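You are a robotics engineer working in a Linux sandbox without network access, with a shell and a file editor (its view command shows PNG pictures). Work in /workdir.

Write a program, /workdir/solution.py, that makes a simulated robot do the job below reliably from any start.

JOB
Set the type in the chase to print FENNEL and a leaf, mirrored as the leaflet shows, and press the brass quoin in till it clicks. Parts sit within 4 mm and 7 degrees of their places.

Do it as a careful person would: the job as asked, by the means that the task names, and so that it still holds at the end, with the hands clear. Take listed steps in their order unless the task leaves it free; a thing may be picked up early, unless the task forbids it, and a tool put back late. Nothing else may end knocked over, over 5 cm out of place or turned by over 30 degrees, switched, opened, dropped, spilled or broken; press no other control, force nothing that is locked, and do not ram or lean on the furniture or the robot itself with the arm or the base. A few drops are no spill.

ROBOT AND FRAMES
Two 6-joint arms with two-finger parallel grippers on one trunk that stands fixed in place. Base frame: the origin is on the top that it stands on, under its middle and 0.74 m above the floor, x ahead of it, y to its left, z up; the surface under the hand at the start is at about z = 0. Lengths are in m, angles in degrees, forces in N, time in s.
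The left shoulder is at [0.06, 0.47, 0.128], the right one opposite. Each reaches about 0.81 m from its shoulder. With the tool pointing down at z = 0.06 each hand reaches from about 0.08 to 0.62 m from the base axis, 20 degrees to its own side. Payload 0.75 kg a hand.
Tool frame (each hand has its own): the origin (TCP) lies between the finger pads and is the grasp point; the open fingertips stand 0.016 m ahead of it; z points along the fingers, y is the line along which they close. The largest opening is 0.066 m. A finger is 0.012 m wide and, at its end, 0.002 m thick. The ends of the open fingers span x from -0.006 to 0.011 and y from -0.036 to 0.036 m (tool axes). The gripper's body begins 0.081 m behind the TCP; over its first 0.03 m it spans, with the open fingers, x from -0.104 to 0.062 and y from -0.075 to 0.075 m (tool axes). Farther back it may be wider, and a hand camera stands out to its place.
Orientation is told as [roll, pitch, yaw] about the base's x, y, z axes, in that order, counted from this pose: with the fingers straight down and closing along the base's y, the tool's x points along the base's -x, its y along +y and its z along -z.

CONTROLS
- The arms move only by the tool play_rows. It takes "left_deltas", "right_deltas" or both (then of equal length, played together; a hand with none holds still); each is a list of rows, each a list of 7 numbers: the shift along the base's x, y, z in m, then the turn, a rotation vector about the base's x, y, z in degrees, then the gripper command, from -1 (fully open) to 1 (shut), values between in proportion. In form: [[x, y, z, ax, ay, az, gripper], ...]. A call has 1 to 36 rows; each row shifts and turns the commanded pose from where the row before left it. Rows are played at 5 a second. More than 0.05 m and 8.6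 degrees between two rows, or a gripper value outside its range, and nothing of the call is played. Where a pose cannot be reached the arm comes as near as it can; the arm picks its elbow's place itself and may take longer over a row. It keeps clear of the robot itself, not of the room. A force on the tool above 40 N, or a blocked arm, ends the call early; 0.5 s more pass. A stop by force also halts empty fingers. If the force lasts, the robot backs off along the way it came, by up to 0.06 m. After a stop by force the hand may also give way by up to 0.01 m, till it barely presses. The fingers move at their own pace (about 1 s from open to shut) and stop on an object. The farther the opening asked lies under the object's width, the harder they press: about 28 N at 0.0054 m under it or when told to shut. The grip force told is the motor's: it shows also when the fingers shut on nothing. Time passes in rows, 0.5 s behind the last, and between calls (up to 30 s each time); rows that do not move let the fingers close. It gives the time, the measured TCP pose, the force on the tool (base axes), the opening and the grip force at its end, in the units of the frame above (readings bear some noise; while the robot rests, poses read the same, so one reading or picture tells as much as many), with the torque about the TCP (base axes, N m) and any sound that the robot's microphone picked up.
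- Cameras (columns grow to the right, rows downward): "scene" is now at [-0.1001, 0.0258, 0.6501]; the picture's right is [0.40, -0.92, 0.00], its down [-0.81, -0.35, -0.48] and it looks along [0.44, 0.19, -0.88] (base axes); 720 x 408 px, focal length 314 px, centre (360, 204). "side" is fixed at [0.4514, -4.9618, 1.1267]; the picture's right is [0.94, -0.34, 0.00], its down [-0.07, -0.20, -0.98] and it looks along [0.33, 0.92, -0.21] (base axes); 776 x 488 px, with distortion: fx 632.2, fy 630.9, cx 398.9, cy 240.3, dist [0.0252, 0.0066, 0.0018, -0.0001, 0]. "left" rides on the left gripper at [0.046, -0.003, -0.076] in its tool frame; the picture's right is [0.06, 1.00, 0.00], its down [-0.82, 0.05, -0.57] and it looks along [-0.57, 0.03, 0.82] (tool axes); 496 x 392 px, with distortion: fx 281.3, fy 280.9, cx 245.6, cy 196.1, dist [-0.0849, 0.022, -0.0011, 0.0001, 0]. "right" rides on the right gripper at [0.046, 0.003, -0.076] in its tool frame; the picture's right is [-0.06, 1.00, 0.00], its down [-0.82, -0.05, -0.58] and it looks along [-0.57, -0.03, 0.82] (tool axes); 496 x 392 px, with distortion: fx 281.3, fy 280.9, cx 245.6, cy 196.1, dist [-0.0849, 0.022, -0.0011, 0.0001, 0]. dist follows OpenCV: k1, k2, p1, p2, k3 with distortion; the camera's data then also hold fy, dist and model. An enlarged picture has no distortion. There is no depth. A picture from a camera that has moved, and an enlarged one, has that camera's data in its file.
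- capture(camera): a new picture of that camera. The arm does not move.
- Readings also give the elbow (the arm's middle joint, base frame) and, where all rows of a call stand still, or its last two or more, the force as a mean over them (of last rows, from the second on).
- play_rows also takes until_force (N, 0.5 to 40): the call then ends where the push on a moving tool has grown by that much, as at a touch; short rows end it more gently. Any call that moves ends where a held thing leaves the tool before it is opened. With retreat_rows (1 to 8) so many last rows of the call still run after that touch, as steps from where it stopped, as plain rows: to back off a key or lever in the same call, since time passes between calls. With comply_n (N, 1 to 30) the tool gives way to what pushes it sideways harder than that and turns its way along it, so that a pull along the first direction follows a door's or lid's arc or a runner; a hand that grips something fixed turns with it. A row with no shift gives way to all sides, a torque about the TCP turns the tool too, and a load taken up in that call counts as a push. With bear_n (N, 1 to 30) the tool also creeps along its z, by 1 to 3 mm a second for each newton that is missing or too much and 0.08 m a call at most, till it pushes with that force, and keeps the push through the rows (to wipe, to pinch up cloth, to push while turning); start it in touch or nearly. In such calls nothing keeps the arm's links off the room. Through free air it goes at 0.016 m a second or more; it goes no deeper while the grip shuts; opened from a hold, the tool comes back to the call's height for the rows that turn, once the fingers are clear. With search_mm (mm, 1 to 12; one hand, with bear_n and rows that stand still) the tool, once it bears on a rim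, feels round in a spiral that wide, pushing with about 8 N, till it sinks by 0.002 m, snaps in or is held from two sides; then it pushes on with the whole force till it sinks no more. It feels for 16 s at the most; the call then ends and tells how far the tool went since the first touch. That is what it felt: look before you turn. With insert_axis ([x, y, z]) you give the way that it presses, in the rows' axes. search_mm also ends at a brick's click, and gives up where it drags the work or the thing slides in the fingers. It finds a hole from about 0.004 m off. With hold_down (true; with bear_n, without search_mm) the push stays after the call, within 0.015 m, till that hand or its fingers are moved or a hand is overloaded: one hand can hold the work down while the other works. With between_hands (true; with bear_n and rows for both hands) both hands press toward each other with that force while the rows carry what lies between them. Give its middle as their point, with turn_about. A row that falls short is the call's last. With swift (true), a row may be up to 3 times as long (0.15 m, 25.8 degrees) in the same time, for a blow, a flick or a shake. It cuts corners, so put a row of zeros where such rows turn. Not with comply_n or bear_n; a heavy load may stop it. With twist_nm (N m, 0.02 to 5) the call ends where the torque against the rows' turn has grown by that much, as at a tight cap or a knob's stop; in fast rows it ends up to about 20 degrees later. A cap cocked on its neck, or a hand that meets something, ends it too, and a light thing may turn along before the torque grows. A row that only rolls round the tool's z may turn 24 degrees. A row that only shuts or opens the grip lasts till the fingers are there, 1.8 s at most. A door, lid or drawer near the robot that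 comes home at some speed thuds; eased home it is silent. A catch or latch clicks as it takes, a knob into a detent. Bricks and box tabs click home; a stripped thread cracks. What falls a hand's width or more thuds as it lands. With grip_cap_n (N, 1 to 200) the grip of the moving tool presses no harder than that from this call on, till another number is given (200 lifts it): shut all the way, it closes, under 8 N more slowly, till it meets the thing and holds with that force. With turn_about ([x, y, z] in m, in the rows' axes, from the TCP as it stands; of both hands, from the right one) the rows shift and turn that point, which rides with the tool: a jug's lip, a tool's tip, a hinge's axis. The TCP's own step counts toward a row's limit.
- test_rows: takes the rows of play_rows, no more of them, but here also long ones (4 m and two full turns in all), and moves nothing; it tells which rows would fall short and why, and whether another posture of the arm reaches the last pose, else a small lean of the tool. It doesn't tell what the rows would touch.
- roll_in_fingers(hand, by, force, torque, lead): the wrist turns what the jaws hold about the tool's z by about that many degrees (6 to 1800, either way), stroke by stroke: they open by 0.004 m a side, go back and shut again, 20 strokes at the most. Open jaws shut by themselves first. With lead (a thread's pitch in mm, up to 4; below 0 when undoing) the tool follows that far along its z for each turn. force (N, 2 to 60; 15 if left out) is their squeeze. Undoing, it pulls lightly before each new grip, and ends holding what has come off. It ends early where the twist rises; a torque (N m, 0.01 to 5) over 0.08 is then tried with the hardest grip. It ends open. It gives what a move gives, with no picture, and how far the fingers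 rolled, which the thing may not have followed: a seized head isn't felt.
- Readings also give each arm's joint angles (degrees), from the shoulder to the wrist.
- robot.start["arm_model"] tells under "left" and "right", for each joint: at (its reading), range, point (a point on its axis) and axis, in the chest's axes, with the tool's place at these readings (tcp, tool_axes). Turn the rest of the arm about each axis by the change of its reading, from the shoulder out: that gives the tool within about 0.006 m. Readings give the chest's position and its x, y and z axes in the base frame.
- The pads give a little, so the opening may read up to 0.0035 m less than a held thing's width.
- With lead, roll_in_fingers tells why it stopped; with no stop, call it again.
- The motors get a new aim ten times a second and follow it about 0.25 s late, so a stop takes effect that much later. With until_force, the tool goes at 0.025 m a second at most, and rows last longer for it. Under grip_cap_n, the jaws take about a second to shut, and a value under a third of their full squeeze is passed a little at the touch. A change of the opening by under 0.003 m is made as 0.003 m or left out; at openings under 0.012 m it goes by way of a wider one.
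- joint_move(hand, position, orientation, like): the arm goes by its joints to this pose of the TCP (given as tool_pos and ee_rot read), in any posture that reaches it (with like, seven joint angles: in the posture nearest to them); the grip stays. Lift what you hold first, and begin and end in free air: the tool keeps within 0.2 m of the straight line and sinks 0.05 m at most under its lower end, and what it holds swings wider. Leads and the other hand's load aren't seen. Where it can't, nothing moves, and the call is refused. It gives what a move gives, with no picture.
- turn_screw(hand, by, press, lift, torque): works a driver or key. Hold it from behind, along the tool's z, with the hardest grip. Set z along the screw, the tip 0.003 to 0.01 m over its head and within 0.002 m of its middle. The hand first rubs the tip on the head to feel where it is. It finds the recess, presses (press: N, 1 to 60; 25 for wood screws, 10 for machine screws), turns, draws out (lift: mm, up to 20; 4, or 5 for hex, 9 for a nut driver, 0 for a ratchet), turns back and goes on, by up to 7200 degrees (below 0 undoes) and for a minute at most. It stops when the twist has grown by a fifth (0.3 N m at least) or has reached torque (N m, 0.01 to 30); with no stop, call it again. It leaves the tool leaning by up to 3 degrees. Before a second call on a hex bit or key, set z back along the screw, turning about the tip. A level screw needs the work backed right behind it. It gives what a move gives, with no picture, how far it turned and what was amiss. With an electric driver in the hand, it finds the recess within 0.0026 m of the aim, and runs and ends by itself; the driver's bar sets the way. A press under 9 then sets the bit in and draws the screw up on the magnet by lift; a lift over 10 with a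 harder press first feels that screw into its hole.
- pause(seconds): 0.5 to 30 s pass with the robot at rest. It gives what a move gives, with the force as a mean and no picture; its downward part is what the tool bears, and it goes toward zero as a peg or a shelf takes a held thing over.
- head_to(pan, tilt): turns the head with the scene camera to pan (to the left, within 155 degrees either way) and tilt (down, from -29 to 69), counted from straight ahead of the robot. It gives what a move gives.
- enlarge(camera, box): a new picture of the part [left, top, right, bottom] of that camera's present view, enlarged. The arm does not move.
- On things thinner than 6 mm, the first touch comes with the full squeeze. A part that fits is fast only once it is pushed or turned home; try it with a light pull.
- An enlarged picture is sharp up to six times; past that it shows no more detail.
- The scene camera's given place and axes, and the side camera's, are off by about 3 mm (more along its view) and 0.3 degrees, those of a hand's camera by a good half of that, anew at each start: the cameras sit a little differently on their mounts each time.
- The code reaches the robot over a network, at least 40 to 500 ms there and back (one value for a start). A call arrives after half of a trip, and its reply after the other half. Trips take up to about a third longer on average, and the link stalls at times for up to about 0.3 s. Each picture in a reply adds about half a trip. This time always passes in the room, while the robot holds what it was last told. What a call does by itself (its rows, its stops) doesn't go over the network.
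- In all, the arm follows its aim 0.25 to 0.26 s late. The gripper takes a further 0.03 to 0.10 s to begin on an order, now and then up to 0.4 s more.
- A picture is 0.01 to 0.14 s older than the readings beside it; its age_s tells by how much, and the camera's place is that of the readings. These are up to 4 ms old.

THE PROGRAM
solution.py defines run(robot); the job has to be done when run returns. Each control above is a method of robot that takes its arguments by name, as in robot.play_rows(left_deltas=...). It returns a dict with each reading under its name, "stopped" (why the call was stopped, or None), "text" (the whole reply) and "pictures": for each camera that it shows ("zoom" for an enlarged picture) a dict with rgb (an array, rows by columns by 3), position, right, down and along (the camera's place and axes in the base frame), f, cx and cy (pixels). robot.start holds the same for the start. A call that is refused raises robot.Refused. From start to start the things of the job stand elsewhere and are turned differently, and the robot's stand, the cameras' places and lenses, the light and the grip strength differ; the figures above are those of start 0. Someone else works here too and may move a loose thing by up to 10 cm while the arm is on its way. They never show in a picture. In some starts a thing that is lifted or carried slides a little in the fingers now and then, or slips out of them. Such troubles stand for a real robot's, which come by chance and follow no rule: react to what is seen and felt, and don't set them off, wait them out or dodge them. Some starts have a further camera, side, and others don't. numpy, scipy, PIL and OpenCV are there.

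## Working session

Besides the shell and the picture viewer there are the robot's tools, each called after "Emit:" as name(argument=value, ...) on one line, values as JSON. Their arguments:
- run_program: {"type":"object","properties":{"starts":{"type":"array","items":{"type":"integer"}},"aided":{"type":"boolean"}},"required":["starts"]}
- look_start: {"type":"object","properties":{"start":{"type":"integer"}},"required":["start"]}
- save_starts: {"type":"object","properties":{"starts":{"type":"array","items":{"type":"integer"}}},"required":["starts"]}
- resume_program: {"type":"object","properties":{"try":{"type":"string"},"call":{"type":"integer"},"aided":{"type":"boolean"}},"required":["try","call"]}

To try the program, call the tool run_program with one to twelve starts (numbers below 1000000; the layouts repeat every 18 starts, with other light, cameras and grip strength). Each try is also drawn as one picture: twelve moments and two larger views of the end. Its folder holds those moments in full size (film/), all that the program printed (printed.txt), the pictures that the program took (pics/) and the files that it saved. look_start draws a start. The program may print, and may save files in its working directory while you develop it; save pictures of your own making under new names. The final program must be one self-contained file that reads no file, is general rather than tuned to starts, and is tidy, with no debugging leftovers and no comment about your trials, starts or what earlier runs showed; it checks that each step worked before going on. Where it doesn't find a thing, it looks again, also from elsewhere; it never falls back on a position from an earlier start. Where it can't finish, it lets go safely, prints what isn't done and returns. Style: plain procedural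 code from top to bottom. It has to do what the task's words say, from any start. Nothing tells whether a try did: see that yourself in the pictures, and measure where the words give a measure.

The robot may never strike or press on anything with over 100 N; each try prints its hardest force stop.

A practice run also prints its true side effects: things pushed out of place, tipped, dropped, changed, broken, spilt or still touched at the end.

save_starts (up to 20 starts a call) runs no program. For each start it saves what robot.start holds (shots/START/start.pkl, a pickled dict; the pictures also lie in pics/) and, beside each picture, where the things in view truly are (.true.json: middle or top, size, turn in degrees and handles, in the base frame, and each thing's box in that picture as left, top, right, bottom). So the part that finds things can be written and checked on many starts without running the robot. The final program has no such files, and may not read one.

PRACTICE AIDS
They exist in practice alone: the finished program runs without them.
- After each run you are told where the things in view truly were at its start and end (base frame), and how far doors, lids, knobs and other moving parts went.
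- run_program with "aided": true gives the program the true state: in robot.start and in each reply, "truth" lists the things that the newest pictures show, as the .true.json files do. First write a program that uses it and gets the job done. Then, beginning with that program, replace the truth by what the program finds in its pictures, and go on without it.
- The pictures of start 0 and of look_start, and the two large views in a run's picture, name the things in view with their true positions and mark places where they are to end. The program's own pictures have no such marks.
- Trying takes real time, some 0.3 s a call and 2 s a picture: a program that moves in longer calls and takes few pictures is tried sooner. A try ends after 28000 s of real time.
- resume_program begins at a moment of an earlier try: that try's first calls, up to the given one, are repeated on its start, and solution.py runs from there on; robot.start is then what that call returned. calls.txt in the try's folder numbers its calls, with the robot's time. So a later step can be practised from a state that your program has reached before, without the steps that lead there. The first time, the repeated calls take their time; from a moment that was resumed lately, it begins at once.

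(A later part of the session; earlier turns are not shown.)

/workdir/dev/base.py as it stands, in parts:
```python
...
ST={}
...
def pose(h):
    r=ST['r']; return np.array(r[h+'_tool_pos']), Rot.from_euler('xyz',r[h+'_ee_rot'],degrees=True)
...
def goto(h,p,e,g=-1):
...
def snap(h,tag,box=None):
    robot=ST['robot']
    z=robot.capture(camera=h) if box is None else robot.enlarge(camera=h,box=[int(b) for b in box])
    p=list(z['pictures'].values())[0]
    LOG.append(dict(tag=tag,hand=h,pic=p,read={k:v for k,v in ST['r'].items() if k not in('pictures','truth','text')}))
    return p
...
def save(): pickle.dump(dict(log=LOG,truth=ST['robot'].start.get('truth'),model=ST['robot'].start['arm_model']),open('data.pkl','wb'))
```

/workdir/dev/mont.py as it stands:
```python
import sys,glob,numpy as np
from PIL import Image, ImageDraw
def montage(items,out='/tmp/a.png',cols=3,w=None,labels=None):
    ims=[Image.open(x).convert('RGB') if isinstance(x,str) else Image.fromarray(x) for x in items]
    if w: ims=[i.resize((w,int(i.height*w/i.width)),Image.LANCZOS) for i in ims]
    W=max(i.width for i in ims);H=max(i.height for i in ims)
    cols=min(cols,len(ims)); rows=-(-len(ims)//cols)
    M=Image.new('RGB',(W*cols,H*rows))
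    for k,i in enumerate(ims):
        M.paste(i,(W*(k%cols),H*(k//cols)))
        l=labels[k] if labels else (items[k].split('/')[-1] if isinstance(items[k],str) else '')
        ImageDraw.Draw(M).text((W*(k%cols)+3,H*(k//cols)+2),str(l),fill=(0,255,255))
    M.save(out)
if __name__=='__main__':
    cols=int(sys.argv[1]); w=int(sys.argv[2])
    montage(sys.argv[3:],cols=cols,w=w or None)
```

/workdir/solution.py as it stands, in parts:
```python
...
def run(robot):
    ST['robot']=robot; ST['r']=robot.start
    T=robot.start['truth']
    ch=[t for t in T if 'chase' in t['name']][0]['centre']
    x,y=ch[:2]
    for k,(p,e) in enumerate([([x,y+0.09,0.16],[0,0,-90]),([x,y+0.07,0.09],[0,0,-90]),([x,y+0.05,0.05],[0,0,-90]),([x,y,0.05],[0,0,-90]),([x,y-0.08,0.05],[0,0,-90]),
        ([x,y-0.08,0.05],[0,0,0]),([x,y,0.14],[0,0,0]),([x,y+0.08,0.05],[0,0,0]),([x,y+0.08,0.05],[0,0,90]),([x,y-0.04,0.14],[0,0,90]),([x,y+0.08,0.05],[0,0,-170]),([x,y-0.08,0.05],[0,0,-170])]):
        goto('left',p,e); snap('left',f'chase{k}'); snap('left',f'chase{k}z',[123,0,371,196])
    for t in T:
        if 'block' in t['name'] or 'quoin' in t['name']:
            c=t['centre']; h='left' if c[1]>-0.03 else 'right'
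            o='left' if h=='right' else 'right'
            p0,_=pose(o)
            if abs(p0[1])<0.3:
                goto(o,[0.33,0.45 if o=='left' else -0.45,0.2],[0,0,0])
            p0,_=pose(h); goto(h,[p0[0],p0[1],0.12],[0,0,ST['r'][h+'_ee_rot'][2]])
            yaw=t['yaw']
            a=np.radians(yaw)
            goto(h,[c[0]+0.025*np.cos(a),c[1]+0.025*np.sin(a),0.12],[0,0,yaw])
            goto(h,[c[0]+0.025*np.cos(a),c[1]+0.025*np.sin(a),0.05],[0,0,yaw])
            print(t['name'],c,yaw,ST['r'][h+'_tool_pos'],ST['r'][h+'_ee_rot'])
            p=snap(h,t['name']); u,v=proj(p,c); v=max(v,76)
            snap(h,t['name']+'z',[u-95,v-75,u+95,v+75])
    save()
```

```bash
cd /workdir; ls runs/004_start0; python3 -c "
import pickle,sys; sys.path.insert(0,'dev')
from mont import montage
D=pickle.load(open('runs/004_start0/data.pkl','rb'))['log']
L=[d for d in D if d['tag'].startswith('chase') and not d['tag'].endswith('z')]
montage([d['pic']['rgb'] for d in L],cols=4,w=400,labels=[d['tag'] for d in L])
L=[d for d in D if not d['tag'].startswith('chase') and d['tag'].endswith('z')]
montage([d['pic']['rgb'] for d in L],'/tmp/b.png',cols=4,w=400,labels=[d['tag'] for d in L])
"
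```

```text
calls.txt
data.pkl
film
film.png
pics
printed.txt
solution.py
```

View /tmp/a.png

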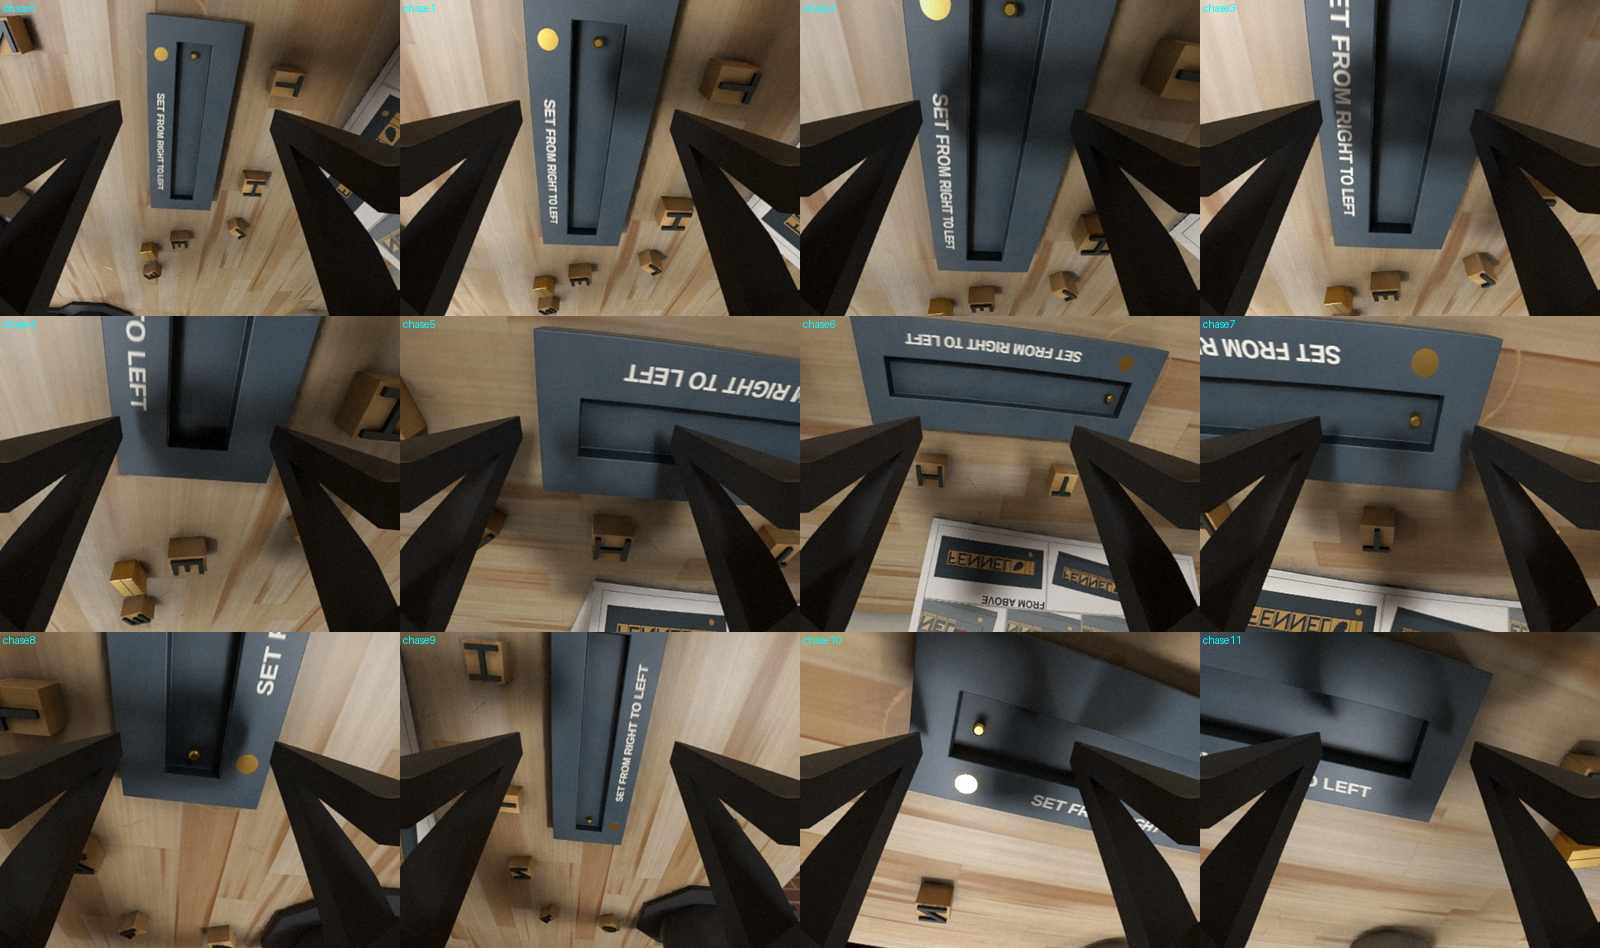

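View /tmp/b.png

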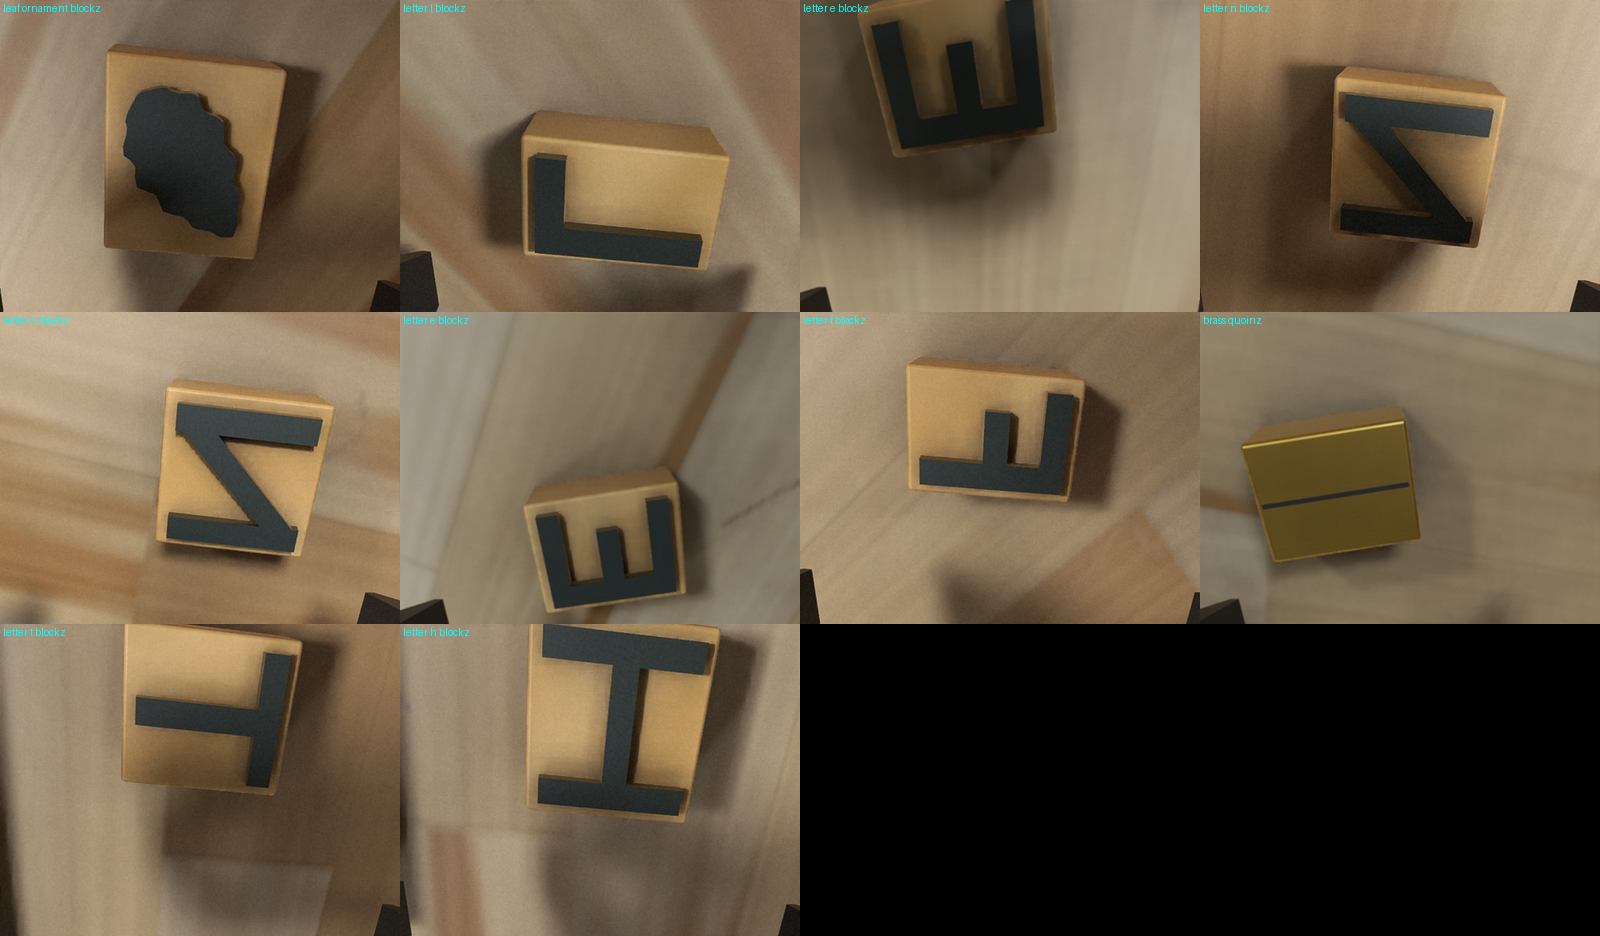

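```bash
cd /workdir; python3 -c "
import pickle,sys,numpy as np; sys.path.insert(0,'dev')
from mont import montage
D=pickle.load(open('runs/004_start0/data.pkl','rb'))['log']
L=[d for d in D if d['tag'] in ('chase2z','chase4z','chase7z','chase8z','chase10z','chase5z')]
g=lambda a:(255*(a/255.)**0.6).astype(np.uint8)
montage([g(d['pic']['rgb']) for d in L],cols=3,labels=[d['tag'] for d in L])
"
```

```text
(no output)
```

View /tmp/a.png

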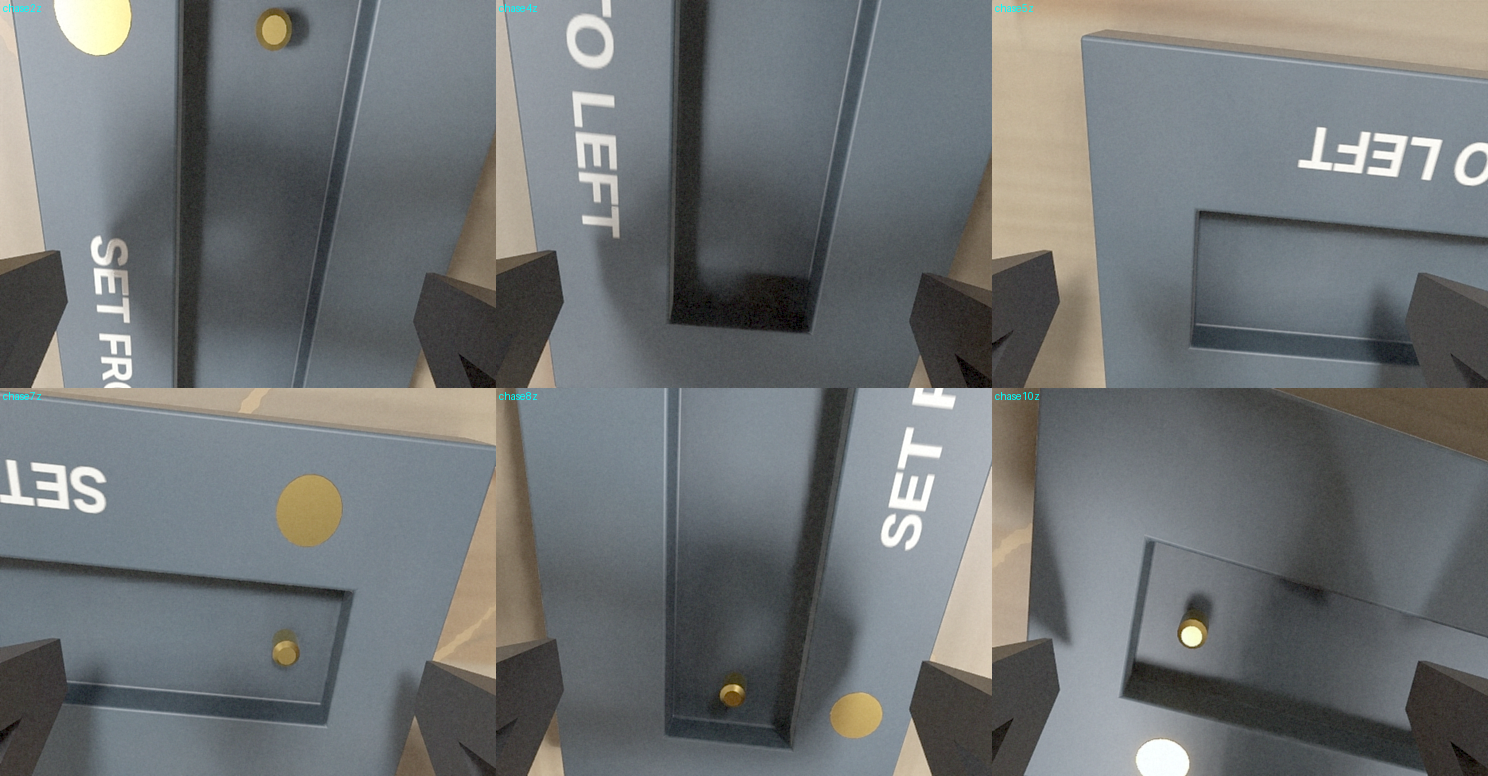

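```bash
cd /workdir; cat > dev/vis0.py <<'EOF'
import numpy as np, cv2
from scipy.spatial.transform import Rotation as Rot
from scipy.ndimage import map_coordinates, gaussian_filter
def pinhole(p):
    K=np.array([[p['f'],0,p['cx']],[0,p.get('fy',p['f']),p['cy']],[0,0,1]])
    img=p['rgb']
    if 'dist' in p: img=cv2.undistort(img,K,np.array(p['dist'],float))
    T=np.eye(4); T[:3,:3]=Rot.from_matrix(np.array([p['right'],p['down'],p['along']]).T).as_matrix(); T[:3,3]=p['position']
    return img,K,T
def se3(v):
    T=np.eye(4); T[:3,:3]=Rot.from_rotvec(v[3:]).as_matrix(); T[:3,3]=v[:3]; return T
def proj(K,M,P):
    Q=P@M[:3,:3].T+M[:3,3]; return Q[:,:2]/np.maximum(Q[:,2:],1e-3)*[K[0,0],K[1,1]]+K[:2,2]
def rect(img,K,M,z,x0,x1,y0,y1,res):
    # image with x to right, y up
    A=np.array([[res,0,x0],[0,-res,y1],[0,0,z],[0,0,1]])
    H=K@M[:3]@A
    return cv2.warpPerspective(img,H,(int(round((x1-x0)/res))+1,int(round((y1-y0)/res))+1),flags=cv2.WARP_INVERSE_MAP|cv2.INTER_LINEAR)
EOF
cat > dev/m1.py <<'EOF'
import pickle,sys; sys.path.insert(0,'dev')
from vis0 import *; from mont import montage
from scipy.optimize import least_squares
D=pickle.load(open('runs/004_start0/data.pkl','rb'))['log']
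W=se3(np.array([0.275,0.15,0,0,0,-np.pi/2]))
out=[];Ms={}
for d in D:
    if not d['tag'].startswith('chase') or d['tag'].endswith('z'): continue
    img,K,T=pinhole(d['pic']); f=img.astype(float)
    s=f.sum(2)+10
    b=(f[...,2]-f[...,0])/s
    blue=gaussian_filter(b,1)>0.0; wood=gaussian_filter(b,1)<-0.05
    fing=np.zeros(b.shape,np.uint8)
    cv2.fillPoly(fing,[np.array([[0,160],[160,115],[165,160],[50,392],[0,392]]),np.array([[496,185],[335,130],[325,170],[410,392],[496,392]])],1)
    ys,xs=np.mgrid[2:392:4,2:496:4]; ys=ys.ravel(); xs=xs.ravel()
    ok=(fing[ys,xs]==0)&(blue|wood)[ys,xs]; ys,xs=ys[ok],xs[ok]; lab=blue[ys,xs]*2.-1
    rays=np.c_[(xs-K[0,2])/K[0,0],(ys-K[1,2])/K[1,1],np.ones(len(xs))]
    C0=np.linalg.inv(W)@T
    v=np.zeros(6)
    for sg in (0.008,0.003,0.001):
        def res(v):
            C=C0@se3(v); r=rays@C[:3,:3].T; P=C[:3,3]+r*((0.016-C[2,3])/r[:,2])[:,None]
            sd=np.maximum(np.abs(P[:,0])-0.118,np.abs(P[:,1])-0.042)
            return np.r_[np.tanh(-sd/sg)-lab, v[:3]/0.01,v[3:]/0.05]
        v=least_squares(res,v,x_scale=[.01]*3+[.05]*3,loss='soft_l1').x
    M=np.linalg.inv(C0@se3(v)); Ms[d['tag']]=M
    print(d['tag'],np.round(v[:3]*1000,1),np.round(np.degrees(v[3:]),1))
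    out.append(rect(img,K,M,0.016,-.13,.13,-.05,.05,0.0005))
montage(out,cols=3)
pickle.dump(Ms,open('/tmp/Ms.pkl','wb'))
EOF
python3 dev/m1.py
```

```text
chase0 [1.  2.  6.7] [-0.7  1.8 -1.4]
chase1 [-4.2  1.   7.6] [-1.2  2.6 -0.5]
chase2 [-4.4  0.6  7.4] [-1.1  2.2 -0.7]
chase3 [-6.   0.6  7.9] [-1.5  2.6 -0.4]
chase4 [-6.6 -0.7  7.7] [-2.8  2.5 -0.5]
chase5 [-5.9 -1.6  1.9] [ 0.2  0.1 -2.2]
chase6 [-6.3 -3.6  3.5] [-1.3  0.5 -2.4]
chase7 [-7.2 -1.6  3.8] [-0.5  1.3 -1.9]
chase8 [ 2.4 -6.6  0.8] [-0.1 -0.1 -2.5]
chase9 [ 2.  -5.3  0.4] [ 0.9  0.3 -2.5]
chase10 [1.8 1.6 6.7] [ 0.9  2.1 -0.8]
chase11 [-0.7  3.7  7.6] [0.9 4.2 0. ]
```

View /tmp/a.png

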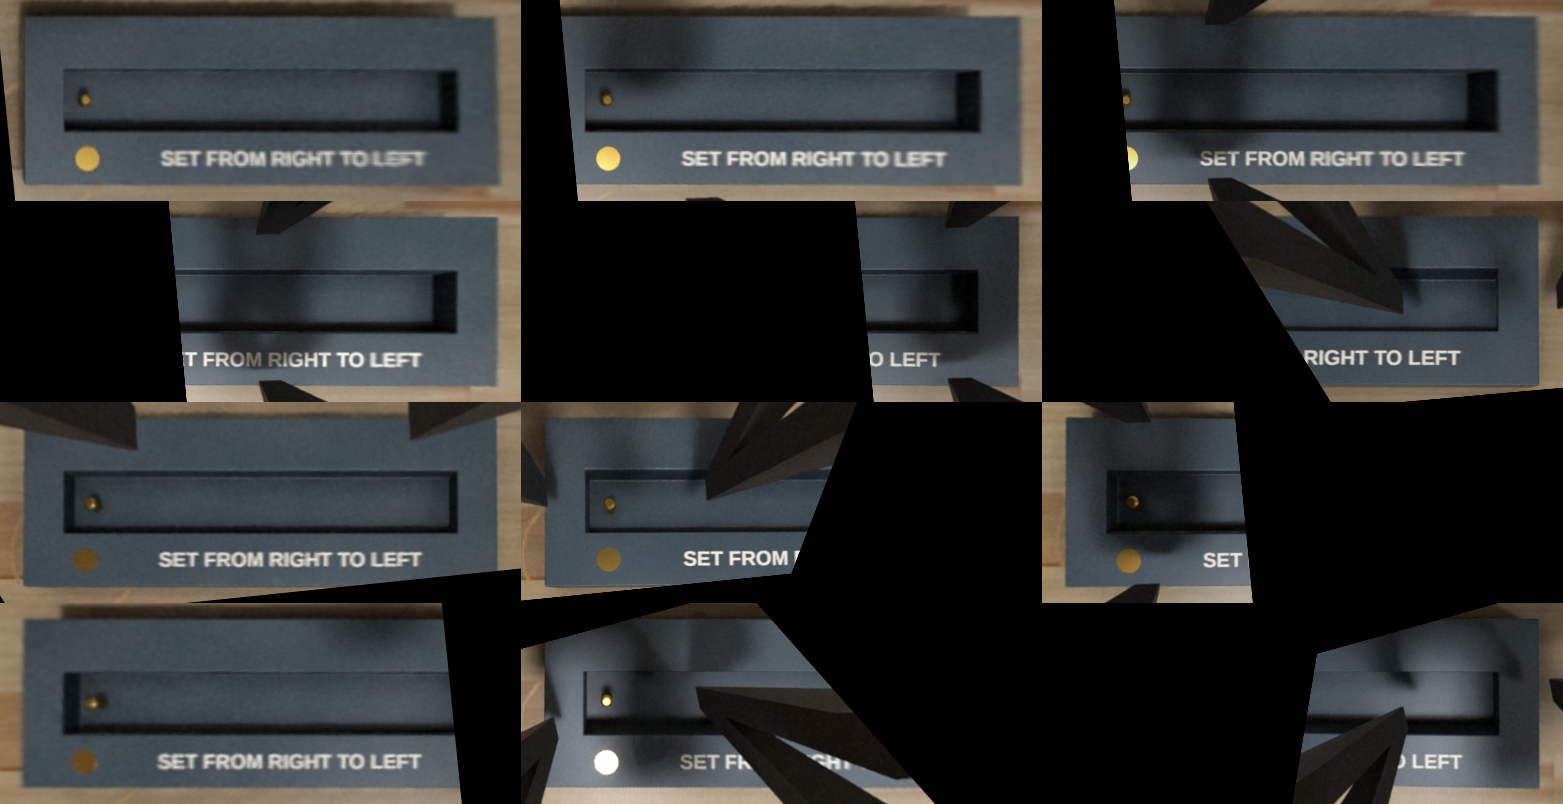

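```bash
cd /workdir; cat >> dev/vis0.py <<'EOF'
def seg(a,b,step):
    a=np.array(a,float);b=np.array(b,float); n=max(2,int(np.linalg.norm(b-a)/step)); t=(np.arange(n)+.5)/n
    return a+t[:,None]*(b-a), np.tile((b-a)/np.linalg.norm(b-a),(n,1))
def edges(G,K,M,P,Dv,rng,pol=0):
    u=proj(K,M,P); t=proj(K,M,P+Dv*1e-4)-u; t/=np.linalg.norm(t,axis=1)[:,None]; n=np.c_[-t[:,1],t[:,0]]
    s=np.arange(-rng,rng+.01,0.25)
    pts=u[:,None]+s[None,:,None]*n[:,None]
    pr=np.mean([map_coordinates(G,[pts[...,1]+k*t[:,1:],pts[...,0]+k*t[:,:1]],order=1,cval=np.nan) for k in(-2,-1,0,1,2)],0)
    g=np.gradient(pr,axis=1)*4
    g=np.abs(g) if pol==0 else g*pol
    ok=np.isfinite(g).all(1); g=np.nan_to_num(g); i=g.argmax(1); st=g.max(1)
    w=np.clip(g-0.5*st[:,None],0,None)*(np.abs(s[None]-s[i][:,None])<2.5)
    off=(w*s).sum(1)/(w.sum(1)+1e-9)
    return u+off[:,None]*n,n,np.where(ok,st,0)
EOF
cat > dev/m2.py <<'EOF'
import pickle,sys; sys.path.insert(0,'dev')
from vis0 import *; from mont import montage
from scipy.optimize import least_squares
D={d['tag']:d for d in pickle.load(open('runs/004_start0/data.pkl','rb'))['log']}
Ms=pickle.load(open('/tmp/Ms.pkl','rb'))
H=0.016
out=[]
for k in range(12):
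    tag=f'chase{k}'; M=Ms[tag]
    ims=[pinhole(D[tag]['pic']),pinhole(D[tag+'z']['pic'])]
    for rng in (4,2,2):
        obs=[]
        cam=np.linalg.inv(M)[:3,3]
        for img,K,T in ims:
            G=gaussian_filter(img[...,0].astype(float),0.7)
            c=[(-.118,-.042,H),(.118,-.042,H),(.118,.042,H),(-.118,.042,H)]
            for i in range(4):
                a,b=np.array(c[i]),np.array(c[(i+1)%4]); nn=np.cross(b-a,[0,0,1])
                if (cam-a)@nn>-0.0005: continue
                P,Dv=seg(a,b,0.002); q,n,st=edges(G,K,M,P,Dv,rng*K[0,0]/281)
                ok=st>3; obs.append((K,P[ok],q[ok],n[ok]))
        def res(v): return np.r_[np.concatenate([((proj(K,se3(v)@M,P)-q)*n).sum(1) for K,P,q,n in obs]),v[:3]/0.003,v[3:]/0.02]
        r=least_squares(res,np.zeros(6),loss='cauchy',f_scale=0.3,x_scale=[.001]*3+[.01]*3); M=se3(r.x)@M
    Ms[tag]=M
    print(tag,len(r.fun),np.median(np.abs(r.fun)).round(2),np.round(np.linalg.inv(M)[:3,3]*1000,1))
pickle.dump(Ms,open('/tmp/Ms2.pkl','wb'))
g=lambda a:(255*np.clip(a/160.,0,1)**0.7).astype(np.uint8)
def show(tag,x0,x1,y0=-0.02,y1=0.02):
    img,K,T=pinhole(D[tag+'z']['pic']); res=0.00008
    r=g(rect(img,K,Ms[tag],H,x0,x1,y0,y1,res))
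    for x in np.arange(np.ceil(x0*1000),x1*1000):
        u=int(round((x/1000-x0)/res)); cv2.line(r,(u,250),(u,256 if x%5 else 266),(255,255,0),1)
        if x%5==0: cv2.putText(r,str(int(x)),(u-10,280),0,0.35,(255,255,0))
    for y in np.arange(np.ceil(y0*1000),y1*1000):
        v=int(round((y1-y/1000)/res)); cv2.line(r,(300,v),(306 if y%5 else 316,v),(255,0,0),1)
        if y%5==0: cv2.putText(r,str(int(y)),(320,v+3),0,0.35,(255,0,0))
    return r
montage([show('chase0',-.105,-.065),show('chase1',-.105,-.065),show('chase8',-.105,-.065),show('chase7',-.105,-.065),show('chase4',.065,.105),show('chase5',.065,.105)],cols=3)
EOF
python3 dev/m2.py
```

```text
chase0 425 0.2 [-130.5   -7.2  233.7]
chase1 356 0.14 [-109.    -6.7  161. ]
chase2 274 0.19 [-89.4  -8.2 120.1]
chase3 225 0.12 [-42.2 -10.3 114.9]
chase4 148 0.15 [ 37.2 -10.4 115.2]
chase5 130 0.1 [ 89.9 -46.8 121.7]
chase6 232 0.2 [ 15.4 -52.9 201.6]
chase7 113 0.1 [-72.7 -43.9 125.1]
chase8 170 0.19 [-29.4  -2.4 126.6]
chase9 386 0.14 [ 94.9   1.3 209.3]
chase10 173 0.12 [-84.7  34.7 118.4]
chase11 117 0.17 [ 73.6  40.  118.4]
```

View /tmp/a.png

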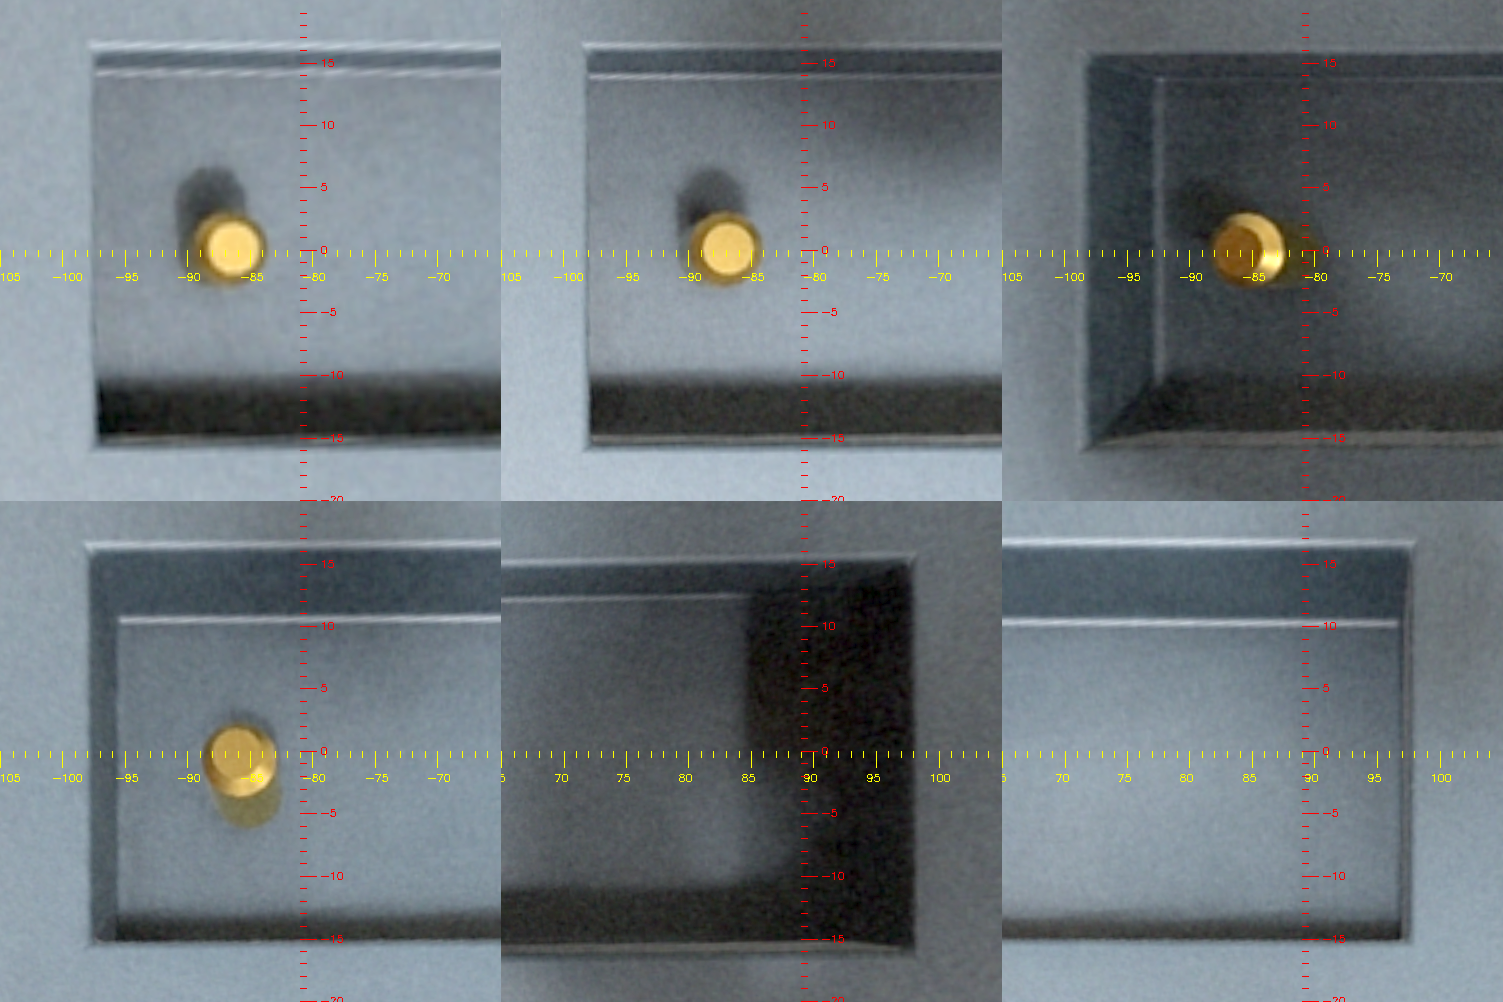

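```bash
cd /workdir; cat > dev/m3.py <<'EOF'
import pickle,sys; sys.path.insert(0,'dev')
from vis0 import *
from scipy.optimize import least_squares
np.set_printoptions(precision=2,suppress=True,linewidth=200)
DD=pickle.load(open('runs/004_start0/data.pkl','rb')); D={d['tag']:d for d in DD['log']}; m=DD['model']['left']
Ms=pickle.load(open('/tmp/Ms2.pkl','rb'))
def fk(m,q):
    T=np.eye(4); ax=[];pt=[]
    for a,p,at,qq in zip(m['axis'],m['point'],m['at'],q):
        a=np.array(a);p=np.array(p)+[0,0,0.128]
        ax.append(T[:3,:3]@a);pt.append(T[:3,:3]@p+T[:3,3])
        J=np.eye(4);J[:3,:3]=Rot.from_rotvec(a*np.radians(qq-at)).as_matrix();J[:3,3]=p-J[:3,:3]@p;T=T@J
    E=np.eye(4);E[:3,:3]=np.array(m['tool_axes']).T;E[:3,3]=np.array(m['tcp'])+[0,0,0.128]
    return T@E,np.array(ax),np.array(pt)
W=se3(np.array([0.275,0.15,0.004,0,0,-np.pi/2]))
rows=[]
for k in range(12):
    d=D[f'chase{k}']; img,K,T=pinhole(d['pic']); Tt=W@np.linalg.inv(Ms[f'chase{k}'])
    q=d['read']['left_joint angles']; E,ax,pt=fk(m,q)
    dp=Tt[:3,3]-T[:3,3]; dr=Rot.from_matrix(Tt[:3,:3]@T[:3,:3].T).as_rotvec()
    J=np.vstack([np.cross(ax,T[:3,3]-pt).T,ax.T])[:,[0,1,3,4,5,6]]
    dq=np.linalg.solve(J,np.r_[dp,dr])
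    print(k,q,'fk err',(E[:3,3]-d['read']['left_tool_pos'])*1000,'dp',dp*1000,'dr',np.degrees(dr),'dq',np.degrees(dq))
    rows.append((J,np.r_[dp,dr],T[:3,:3]))
A=np.vstack([np.c_[J,np.vstack([R,np.zeros((3,3))])] for J,_,R in rows]);b=np.concatenate([e for _,e,_ in rows])
w=np.tile([1000]*3+[57*2]*3,12)
x=np.linalg.lstsq(np.vstack([A*w[:,None],np.diag([10]*6+[300]*3)]),np.r_[b*w,np.zeros(9)],rcond=None)[0]
print(np.degrees(x[:6]),x[6:]*1000); print(((b-A@x).reshape(-1,6)*([1000]*3+[57.3]*3)))
EOF
python3 dev/m3.py
```

```text
0 [46.6, -7.1, 0.0, 110.5, 0.3, 76.5, -43.4] fk err [-0.03 -0.11  0.38] dp [-4.56 -6.94 -0.95] dr [-0.52 -2.13  2.3 ] dq [ 1.69 -0.16  0.25 -1.23 -1.95  4.27]
1 [49.1, 0.8, 0.0, 116.3, 0.3, 62.9, -41.2] fk err [-0.08 -0.07 -0.18] dp [-4.99 -6.39 -1.17] dr [-0.72 -2.17  2.07] dq [ 1.59 -0.25  0.42 -1.31 -2.14  4.24]
2 [51.3, 7.0, 0.0, 117.1, 0.3, 55.9, -39.0] fk err [ 0.    0.2  -0.24] dp [-5.38 -7.47 -2.03] dr [-0.83 -1.96  1.94] dq [ 1.63  0.02  0.26 -1.21 -2.18  4.24]
3 [56.0, 13.7, 0.0, 108.5, 0.3, 58.1, -34.3] fk err [-0.54  0.02 -0.26] dp [-6.08 -6.5  -2.45] dr [-1.19 -2.02  2.06] dq [ 1.41 -0.15  0.53 -1.16 -2.52  4.08]
4 [61.4, 25.4, 0.0, 89.3, 0.3, 65.8, -28.6] fk err [0.08 0.14 0.22] dp [-9.21 -4.12 -4.82] dr [-3.09 -2.81  2.74] dq [ 1.28 -1.34  2.69 -1.03 -5.43  4.42]
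5 [61.9, 25.7, 0.0, 88.6, -0.3, 66.2, 61.8] fk err [ 0.45  0.07 -0.13] dp [-0.27 -4.73  1.07] dr [-1.65  0.1   1.61] dq [ 0.   -0.11 -0.01  0.96 -1.28  1.22]
6 [57.0, 9.1, 0.0, 97.0, -0.5, 75.6, 57.3] fk err [-0.17  0.02 -0.06] dp [-5.4  -4.87 -2.09] dr [-1.17 -2.06  2.21] dq [ 1.24 -0.87  1.27 -1.02 -2.47  3.76]
7 [47.5, 3.0, 0.0, 121.8, 0.2, 55.5, 47.3] fk err [ 0.28 -0.09  0.  ] dp [ 1.16 -7.23 -0.22] dr [-0.07 -0.43  2.47] dq [ 0.6   0.61 -0.82 -0.31 -0.14  3.24]
8 [49.3, 2.9, 0.0, 121.4, -2.1, 56.1, 140.5] fk err [ 0.13  0.02 -0.01] dp [-2.72 -2.21  0.07] dr [-1.   -1.85  1.9 ] dq [ 1.13 -0.76  1.19 -0.94 -2.29  3.62]
9 [59.2, 14.0, 0.0, 88.8, -0.4, 77.4, 149.3] fk err [0.35 0.17 0.15] dp [-3.3  -5.07 -0.04] dr [-0.75 -1.75  2.29] dq [ 1.29 -0.26  0.52 -1.14 -1.78  3.84]
10 [48.9, 4.7, 0.0, 121.5, -1.0, 56.0, -120.6] fk err [-0.19  0.2  -0.36] dp [-8.06 -4.48  1.7 ] dr [-0.62 -3.1   1.54] dq [ 2.4  -0.94  1.39 -2.17 -2.87  5.27]
11 [61.7, 25.4, 0.0, 89.7, -0.9, 64.9, -108.2] fk err [-0.26  0.49 -0.37] dp [-7.04 -4.45 -0.27] dr [-1.49 -1.55  1.97] dq [ 1.28 -0.29  0.75 -0.75 -2.46  3.61]
[ 1.18 -0.33  0.87 -0.76 -2.44  3.62] [0.22 2.41 0.15]
[[-0.76 -0.23  1.15  0.34 -0.3   0.03]
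 [-0.36  0.06  0.55  0.26 -0.41 -0.03]
 [-0.21 -1.12 -0.61  0.24 -0.28 -0.08]
 [-0.03  0.06 -1.06 -0.   -0.41  0.02]
 [-1.73  3.11 -3.44 -1.79 -1.27  0.61]
 [ 3.77  1.77  2.5  -0.3   1.64 -0.5 ]
 [-3.1   1.52  0.17 -0.   -0.3   0.01]
 [ 2.31 -1.83  1.78  0.89  1.33  0.46]
 [-0.52 -0.09 -0.39  0.13 -0.08 -0.04]
 [ 0.27 -1.92 -0.47  0.52 -0.12  0.04]
 [-2.34 -1.19  1.06  0.37 -1.26 -0.41]
 [ 1.49 -0.31 -1.03 -0.09 -0.03 -0.11]]
```

```bash
cd /workdir; cat > dev/m4.py <<'EOF'
import pickle,sys; sys.path.insert(0,'dev')
from vis0 import *; from mont import montage
from scipy.optimize import least_squares
np.set_printoptions(precision=2,suppress=True,linewidth=200)
DD=pickle.load(open('runs/004_start0/data.pkl','rb'))
L=[d for d in DD['log'] if not d['tag'].startswith('chase') and d['tag'].endswith('z')]
# hand-picked top-face corners in the 400 px wide montage: (-x,-y),(-x,+y),(+x,+y),(+x,-y)
C={0:([(107,53),(287,71),(256,259),(104,247)],33),1:([(521,137),(729,156),(708,270),(523,254)],18),
   3:([(1335,79),(1506,96),(1477,248),(1330,234)],28),4:([(167,387),(335,405),(301,556),(156,541)],28),5:([(524,505),(679,481),(687,593),(547,613)],22),
   6:([(907,365),(1085,380),(1068,502),(908,489)],20),7:([(1241,446),(1405,421),(1420,538),(1275,562)],22),
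   8:([(126,615),(302,639),(275,795),(121,780)],25),9:([(530,612),(719,627),(685,823),(526,807)],30)}
out=[];Ms={}
for k,(c,w) in C.items():
    img,K,T=pinhole(L[k]['pic']); s=img.shape[1]/400
    uv=(np.array(c)-[400*(k%4),312*(k//4)]+.5)*s-.5
    P=np.array([(-w/2,-15,20),(-w/2,15,20),(w/2,15,20),(w/2,-15,20)])/1000
    ok,rv,tv=cv2.solvePnP(P,uv,K,None,flags=cv2.SOLVEPNP_SQPNP)
    rv,tv=cv2.solvePnPRefineLM(P,uv,K,None,rv,tv)
    M=se3(np.r_[tv.ravel(),rv.ravel()]); Ms[k]=M
    Wd=T@M; print(L[k]['tag'],Wd[:3,3]*1000,Rot.from_matrix(Wd[:3,:3]).as_euler('xyz',degrees=True))
    res=0.00008; r=rect(img,K,M,0.023 if k!=7 else .02,-.019,.019,-.018,.018,res).copy()
    for x in range(-18,19,2):
        u=int(round((x/1000+.019)/res)); v=int(round((.018-x/1000)/res))
        o=r.copy(); cv2.line(o,(u,0),(u,999),(0,255,255) if x%10 else (255,0,0),1); cv2.line(o,(0,v),(999,v),(0,255,255) if x%10 else (255,0,0),1); r=cv2.addWeighted(o,.3,r,.7,0)
    out.append(r)
pickle.dump(Ms,open('/tmp/Mb.pkl','wb'))
montage(out,cols=3)
EOF
python3 dev/m4.py
```

```text
leaf ornament blockz [215.18 494.63  -0.69] [ -1.16   1.05 -63.45]
letter l blockz [369.03 -15.23   0.16] [ 3.36  3.56 44.98]
letter n blockz [363.78 344.96  -0.81] [ 1.14  2.96 98.29]
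letter n blockz [103.7  249.52  -0.92] [1.41 4.09 5.45]
letter e blockz [ 237.   -180.93   -1.03] [ -3.08  -5.59 -52.52]
letter f blockz [327.03 477.01  -0.6 ] [ -0.94   1.02 -46.21]
brass quoinz [ 233.49 -112.     -2.25] [-5.88  3.47 22.63]
letter t blockz [368.56 226.52   0.28] [ -5.07  -4.23 -92.41]
letter h blockz [373.73  87.22  -1.43] [  5.32  -1.95 -91.31]
```

View /tmp/a.png

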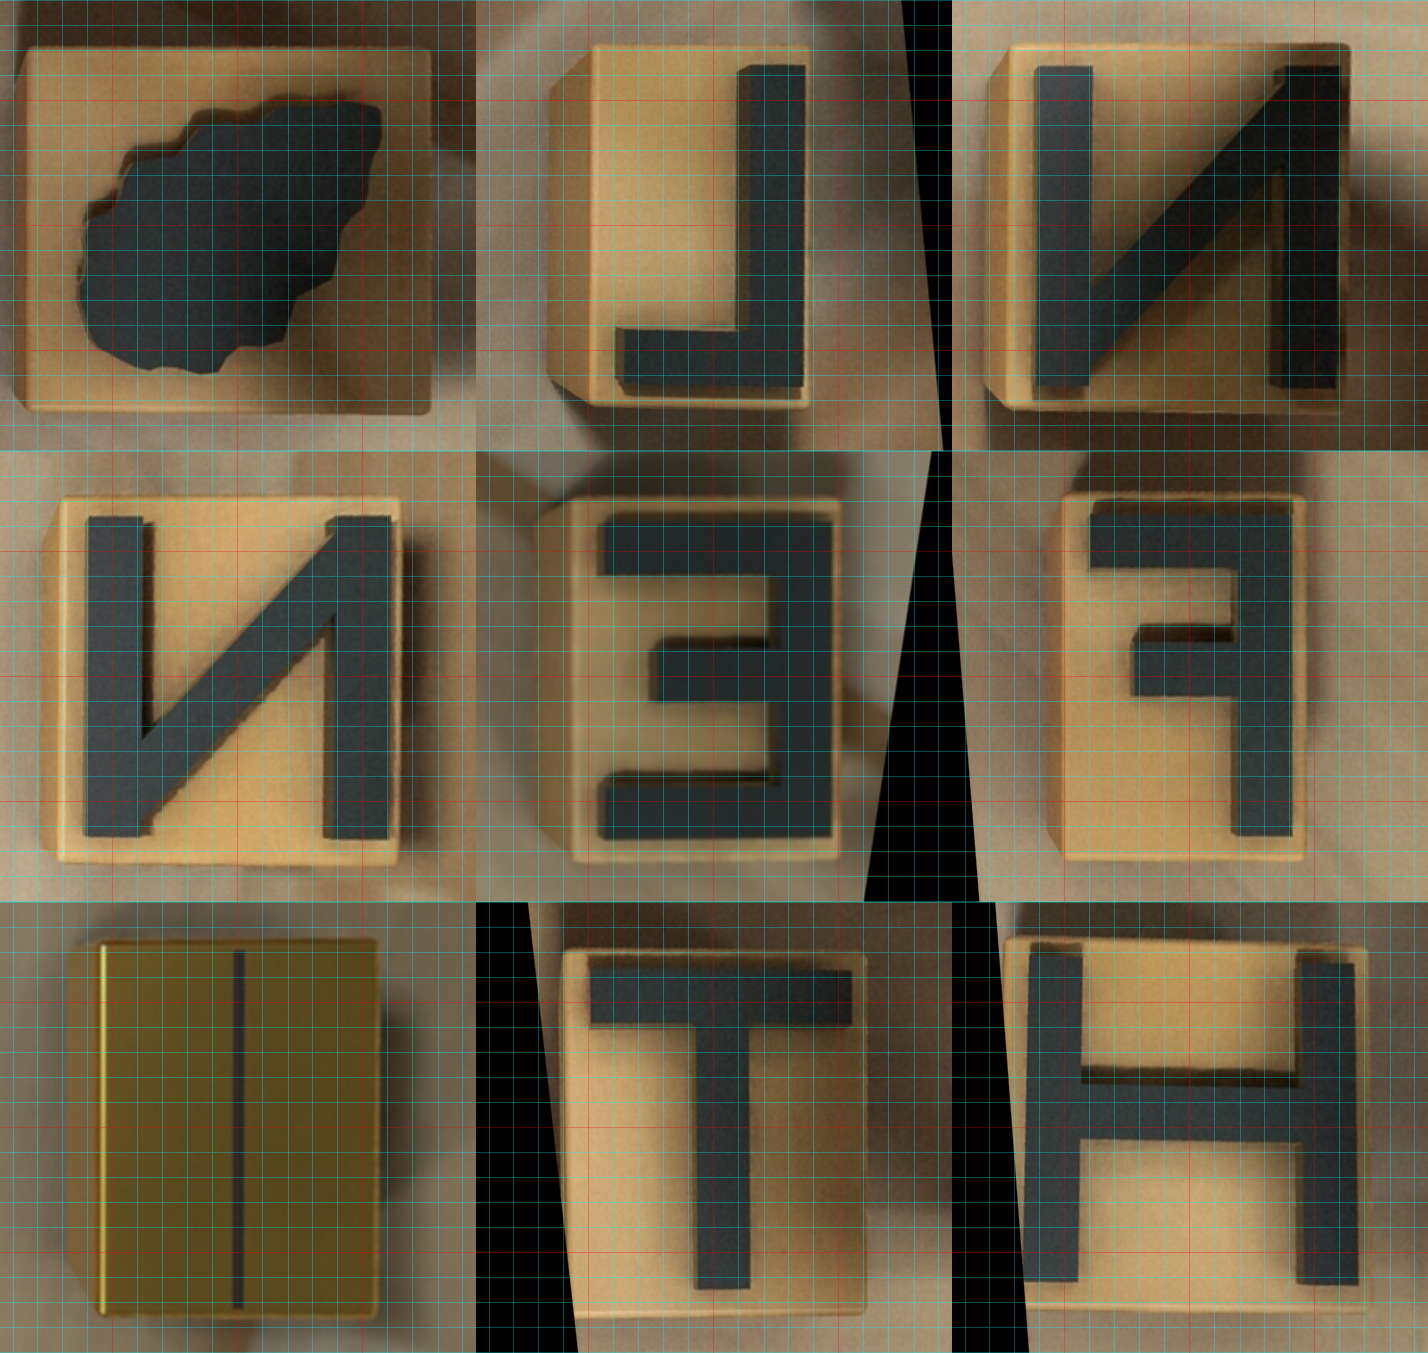

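```bash
cd /workdir; cat dev/base.py > solution.py; cat >> solution.py <<'EOF'
def run(robot):
    ST['robot']=robot; ST['r']=robot.start
    T=robot.start['truth']
    def lookat(h,tag,c,yaw,pitch,dist):
        R=Rot.from_euler('z',yaw,degrees=True)*Rot.from_euler('y',pitch,degrees=True)
        p=np.array(c)+R.apply([0.0,0,dist])
        goto(h,p,R.as_euler('xyz',degrees=True))
        pc=snap(h,tag); u,v=proj(pc,c)
        v=max(v,76)
        snap(h,tag+'z',[u-95,v-75,u+95,v+75])
    for t in T:
        if 'block' in t['name'] or 'quoin' in t['name']:
            c=t['centre']; h='left' if c[1]>0.03 else 'right'
            if abs(c[1]-0.241)<0.002 or abs(c[1]+0.056)<.002: continue
            o='left' if h=='right' else 'right'
            p0,_=pose(o)
            if abs(p0[1])<0.3:
                goto(o,[p0[0],p0[1],0.15],[0,0,ST['r'][o+'_ee_rot'][2]])
                goto(o,[0.33,0.45 if o=='left' else -0.45,0.2],[0,0,0])
            p0,_=pose(h); goto(h,[p0[0],p0[1],0.12],[0,0,ST['r'][h+'_ee_rot'][2]])
            goto(h,[c[0],c[1],0.12],[0,0,0])
            for k,(yaw,pitch) in enumerate([(-130,0),(-45,0),(45,0),(100,0)]):
                lookat(h,t['name']+str(k),c,yaw,pitch,0.045)
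    for g in (-1,-0.5,0,0.5,1):
        goto('left',[0.3,0.4,0.15],[0,0,0],g); rows('left',[0,0,0],[0,0,0],g,n=5); snap('left',f'fing{g}'); snap('left',f'fing{g}z',[140,70,350,236])
    save()
EOF
```

```text
(no output)
```

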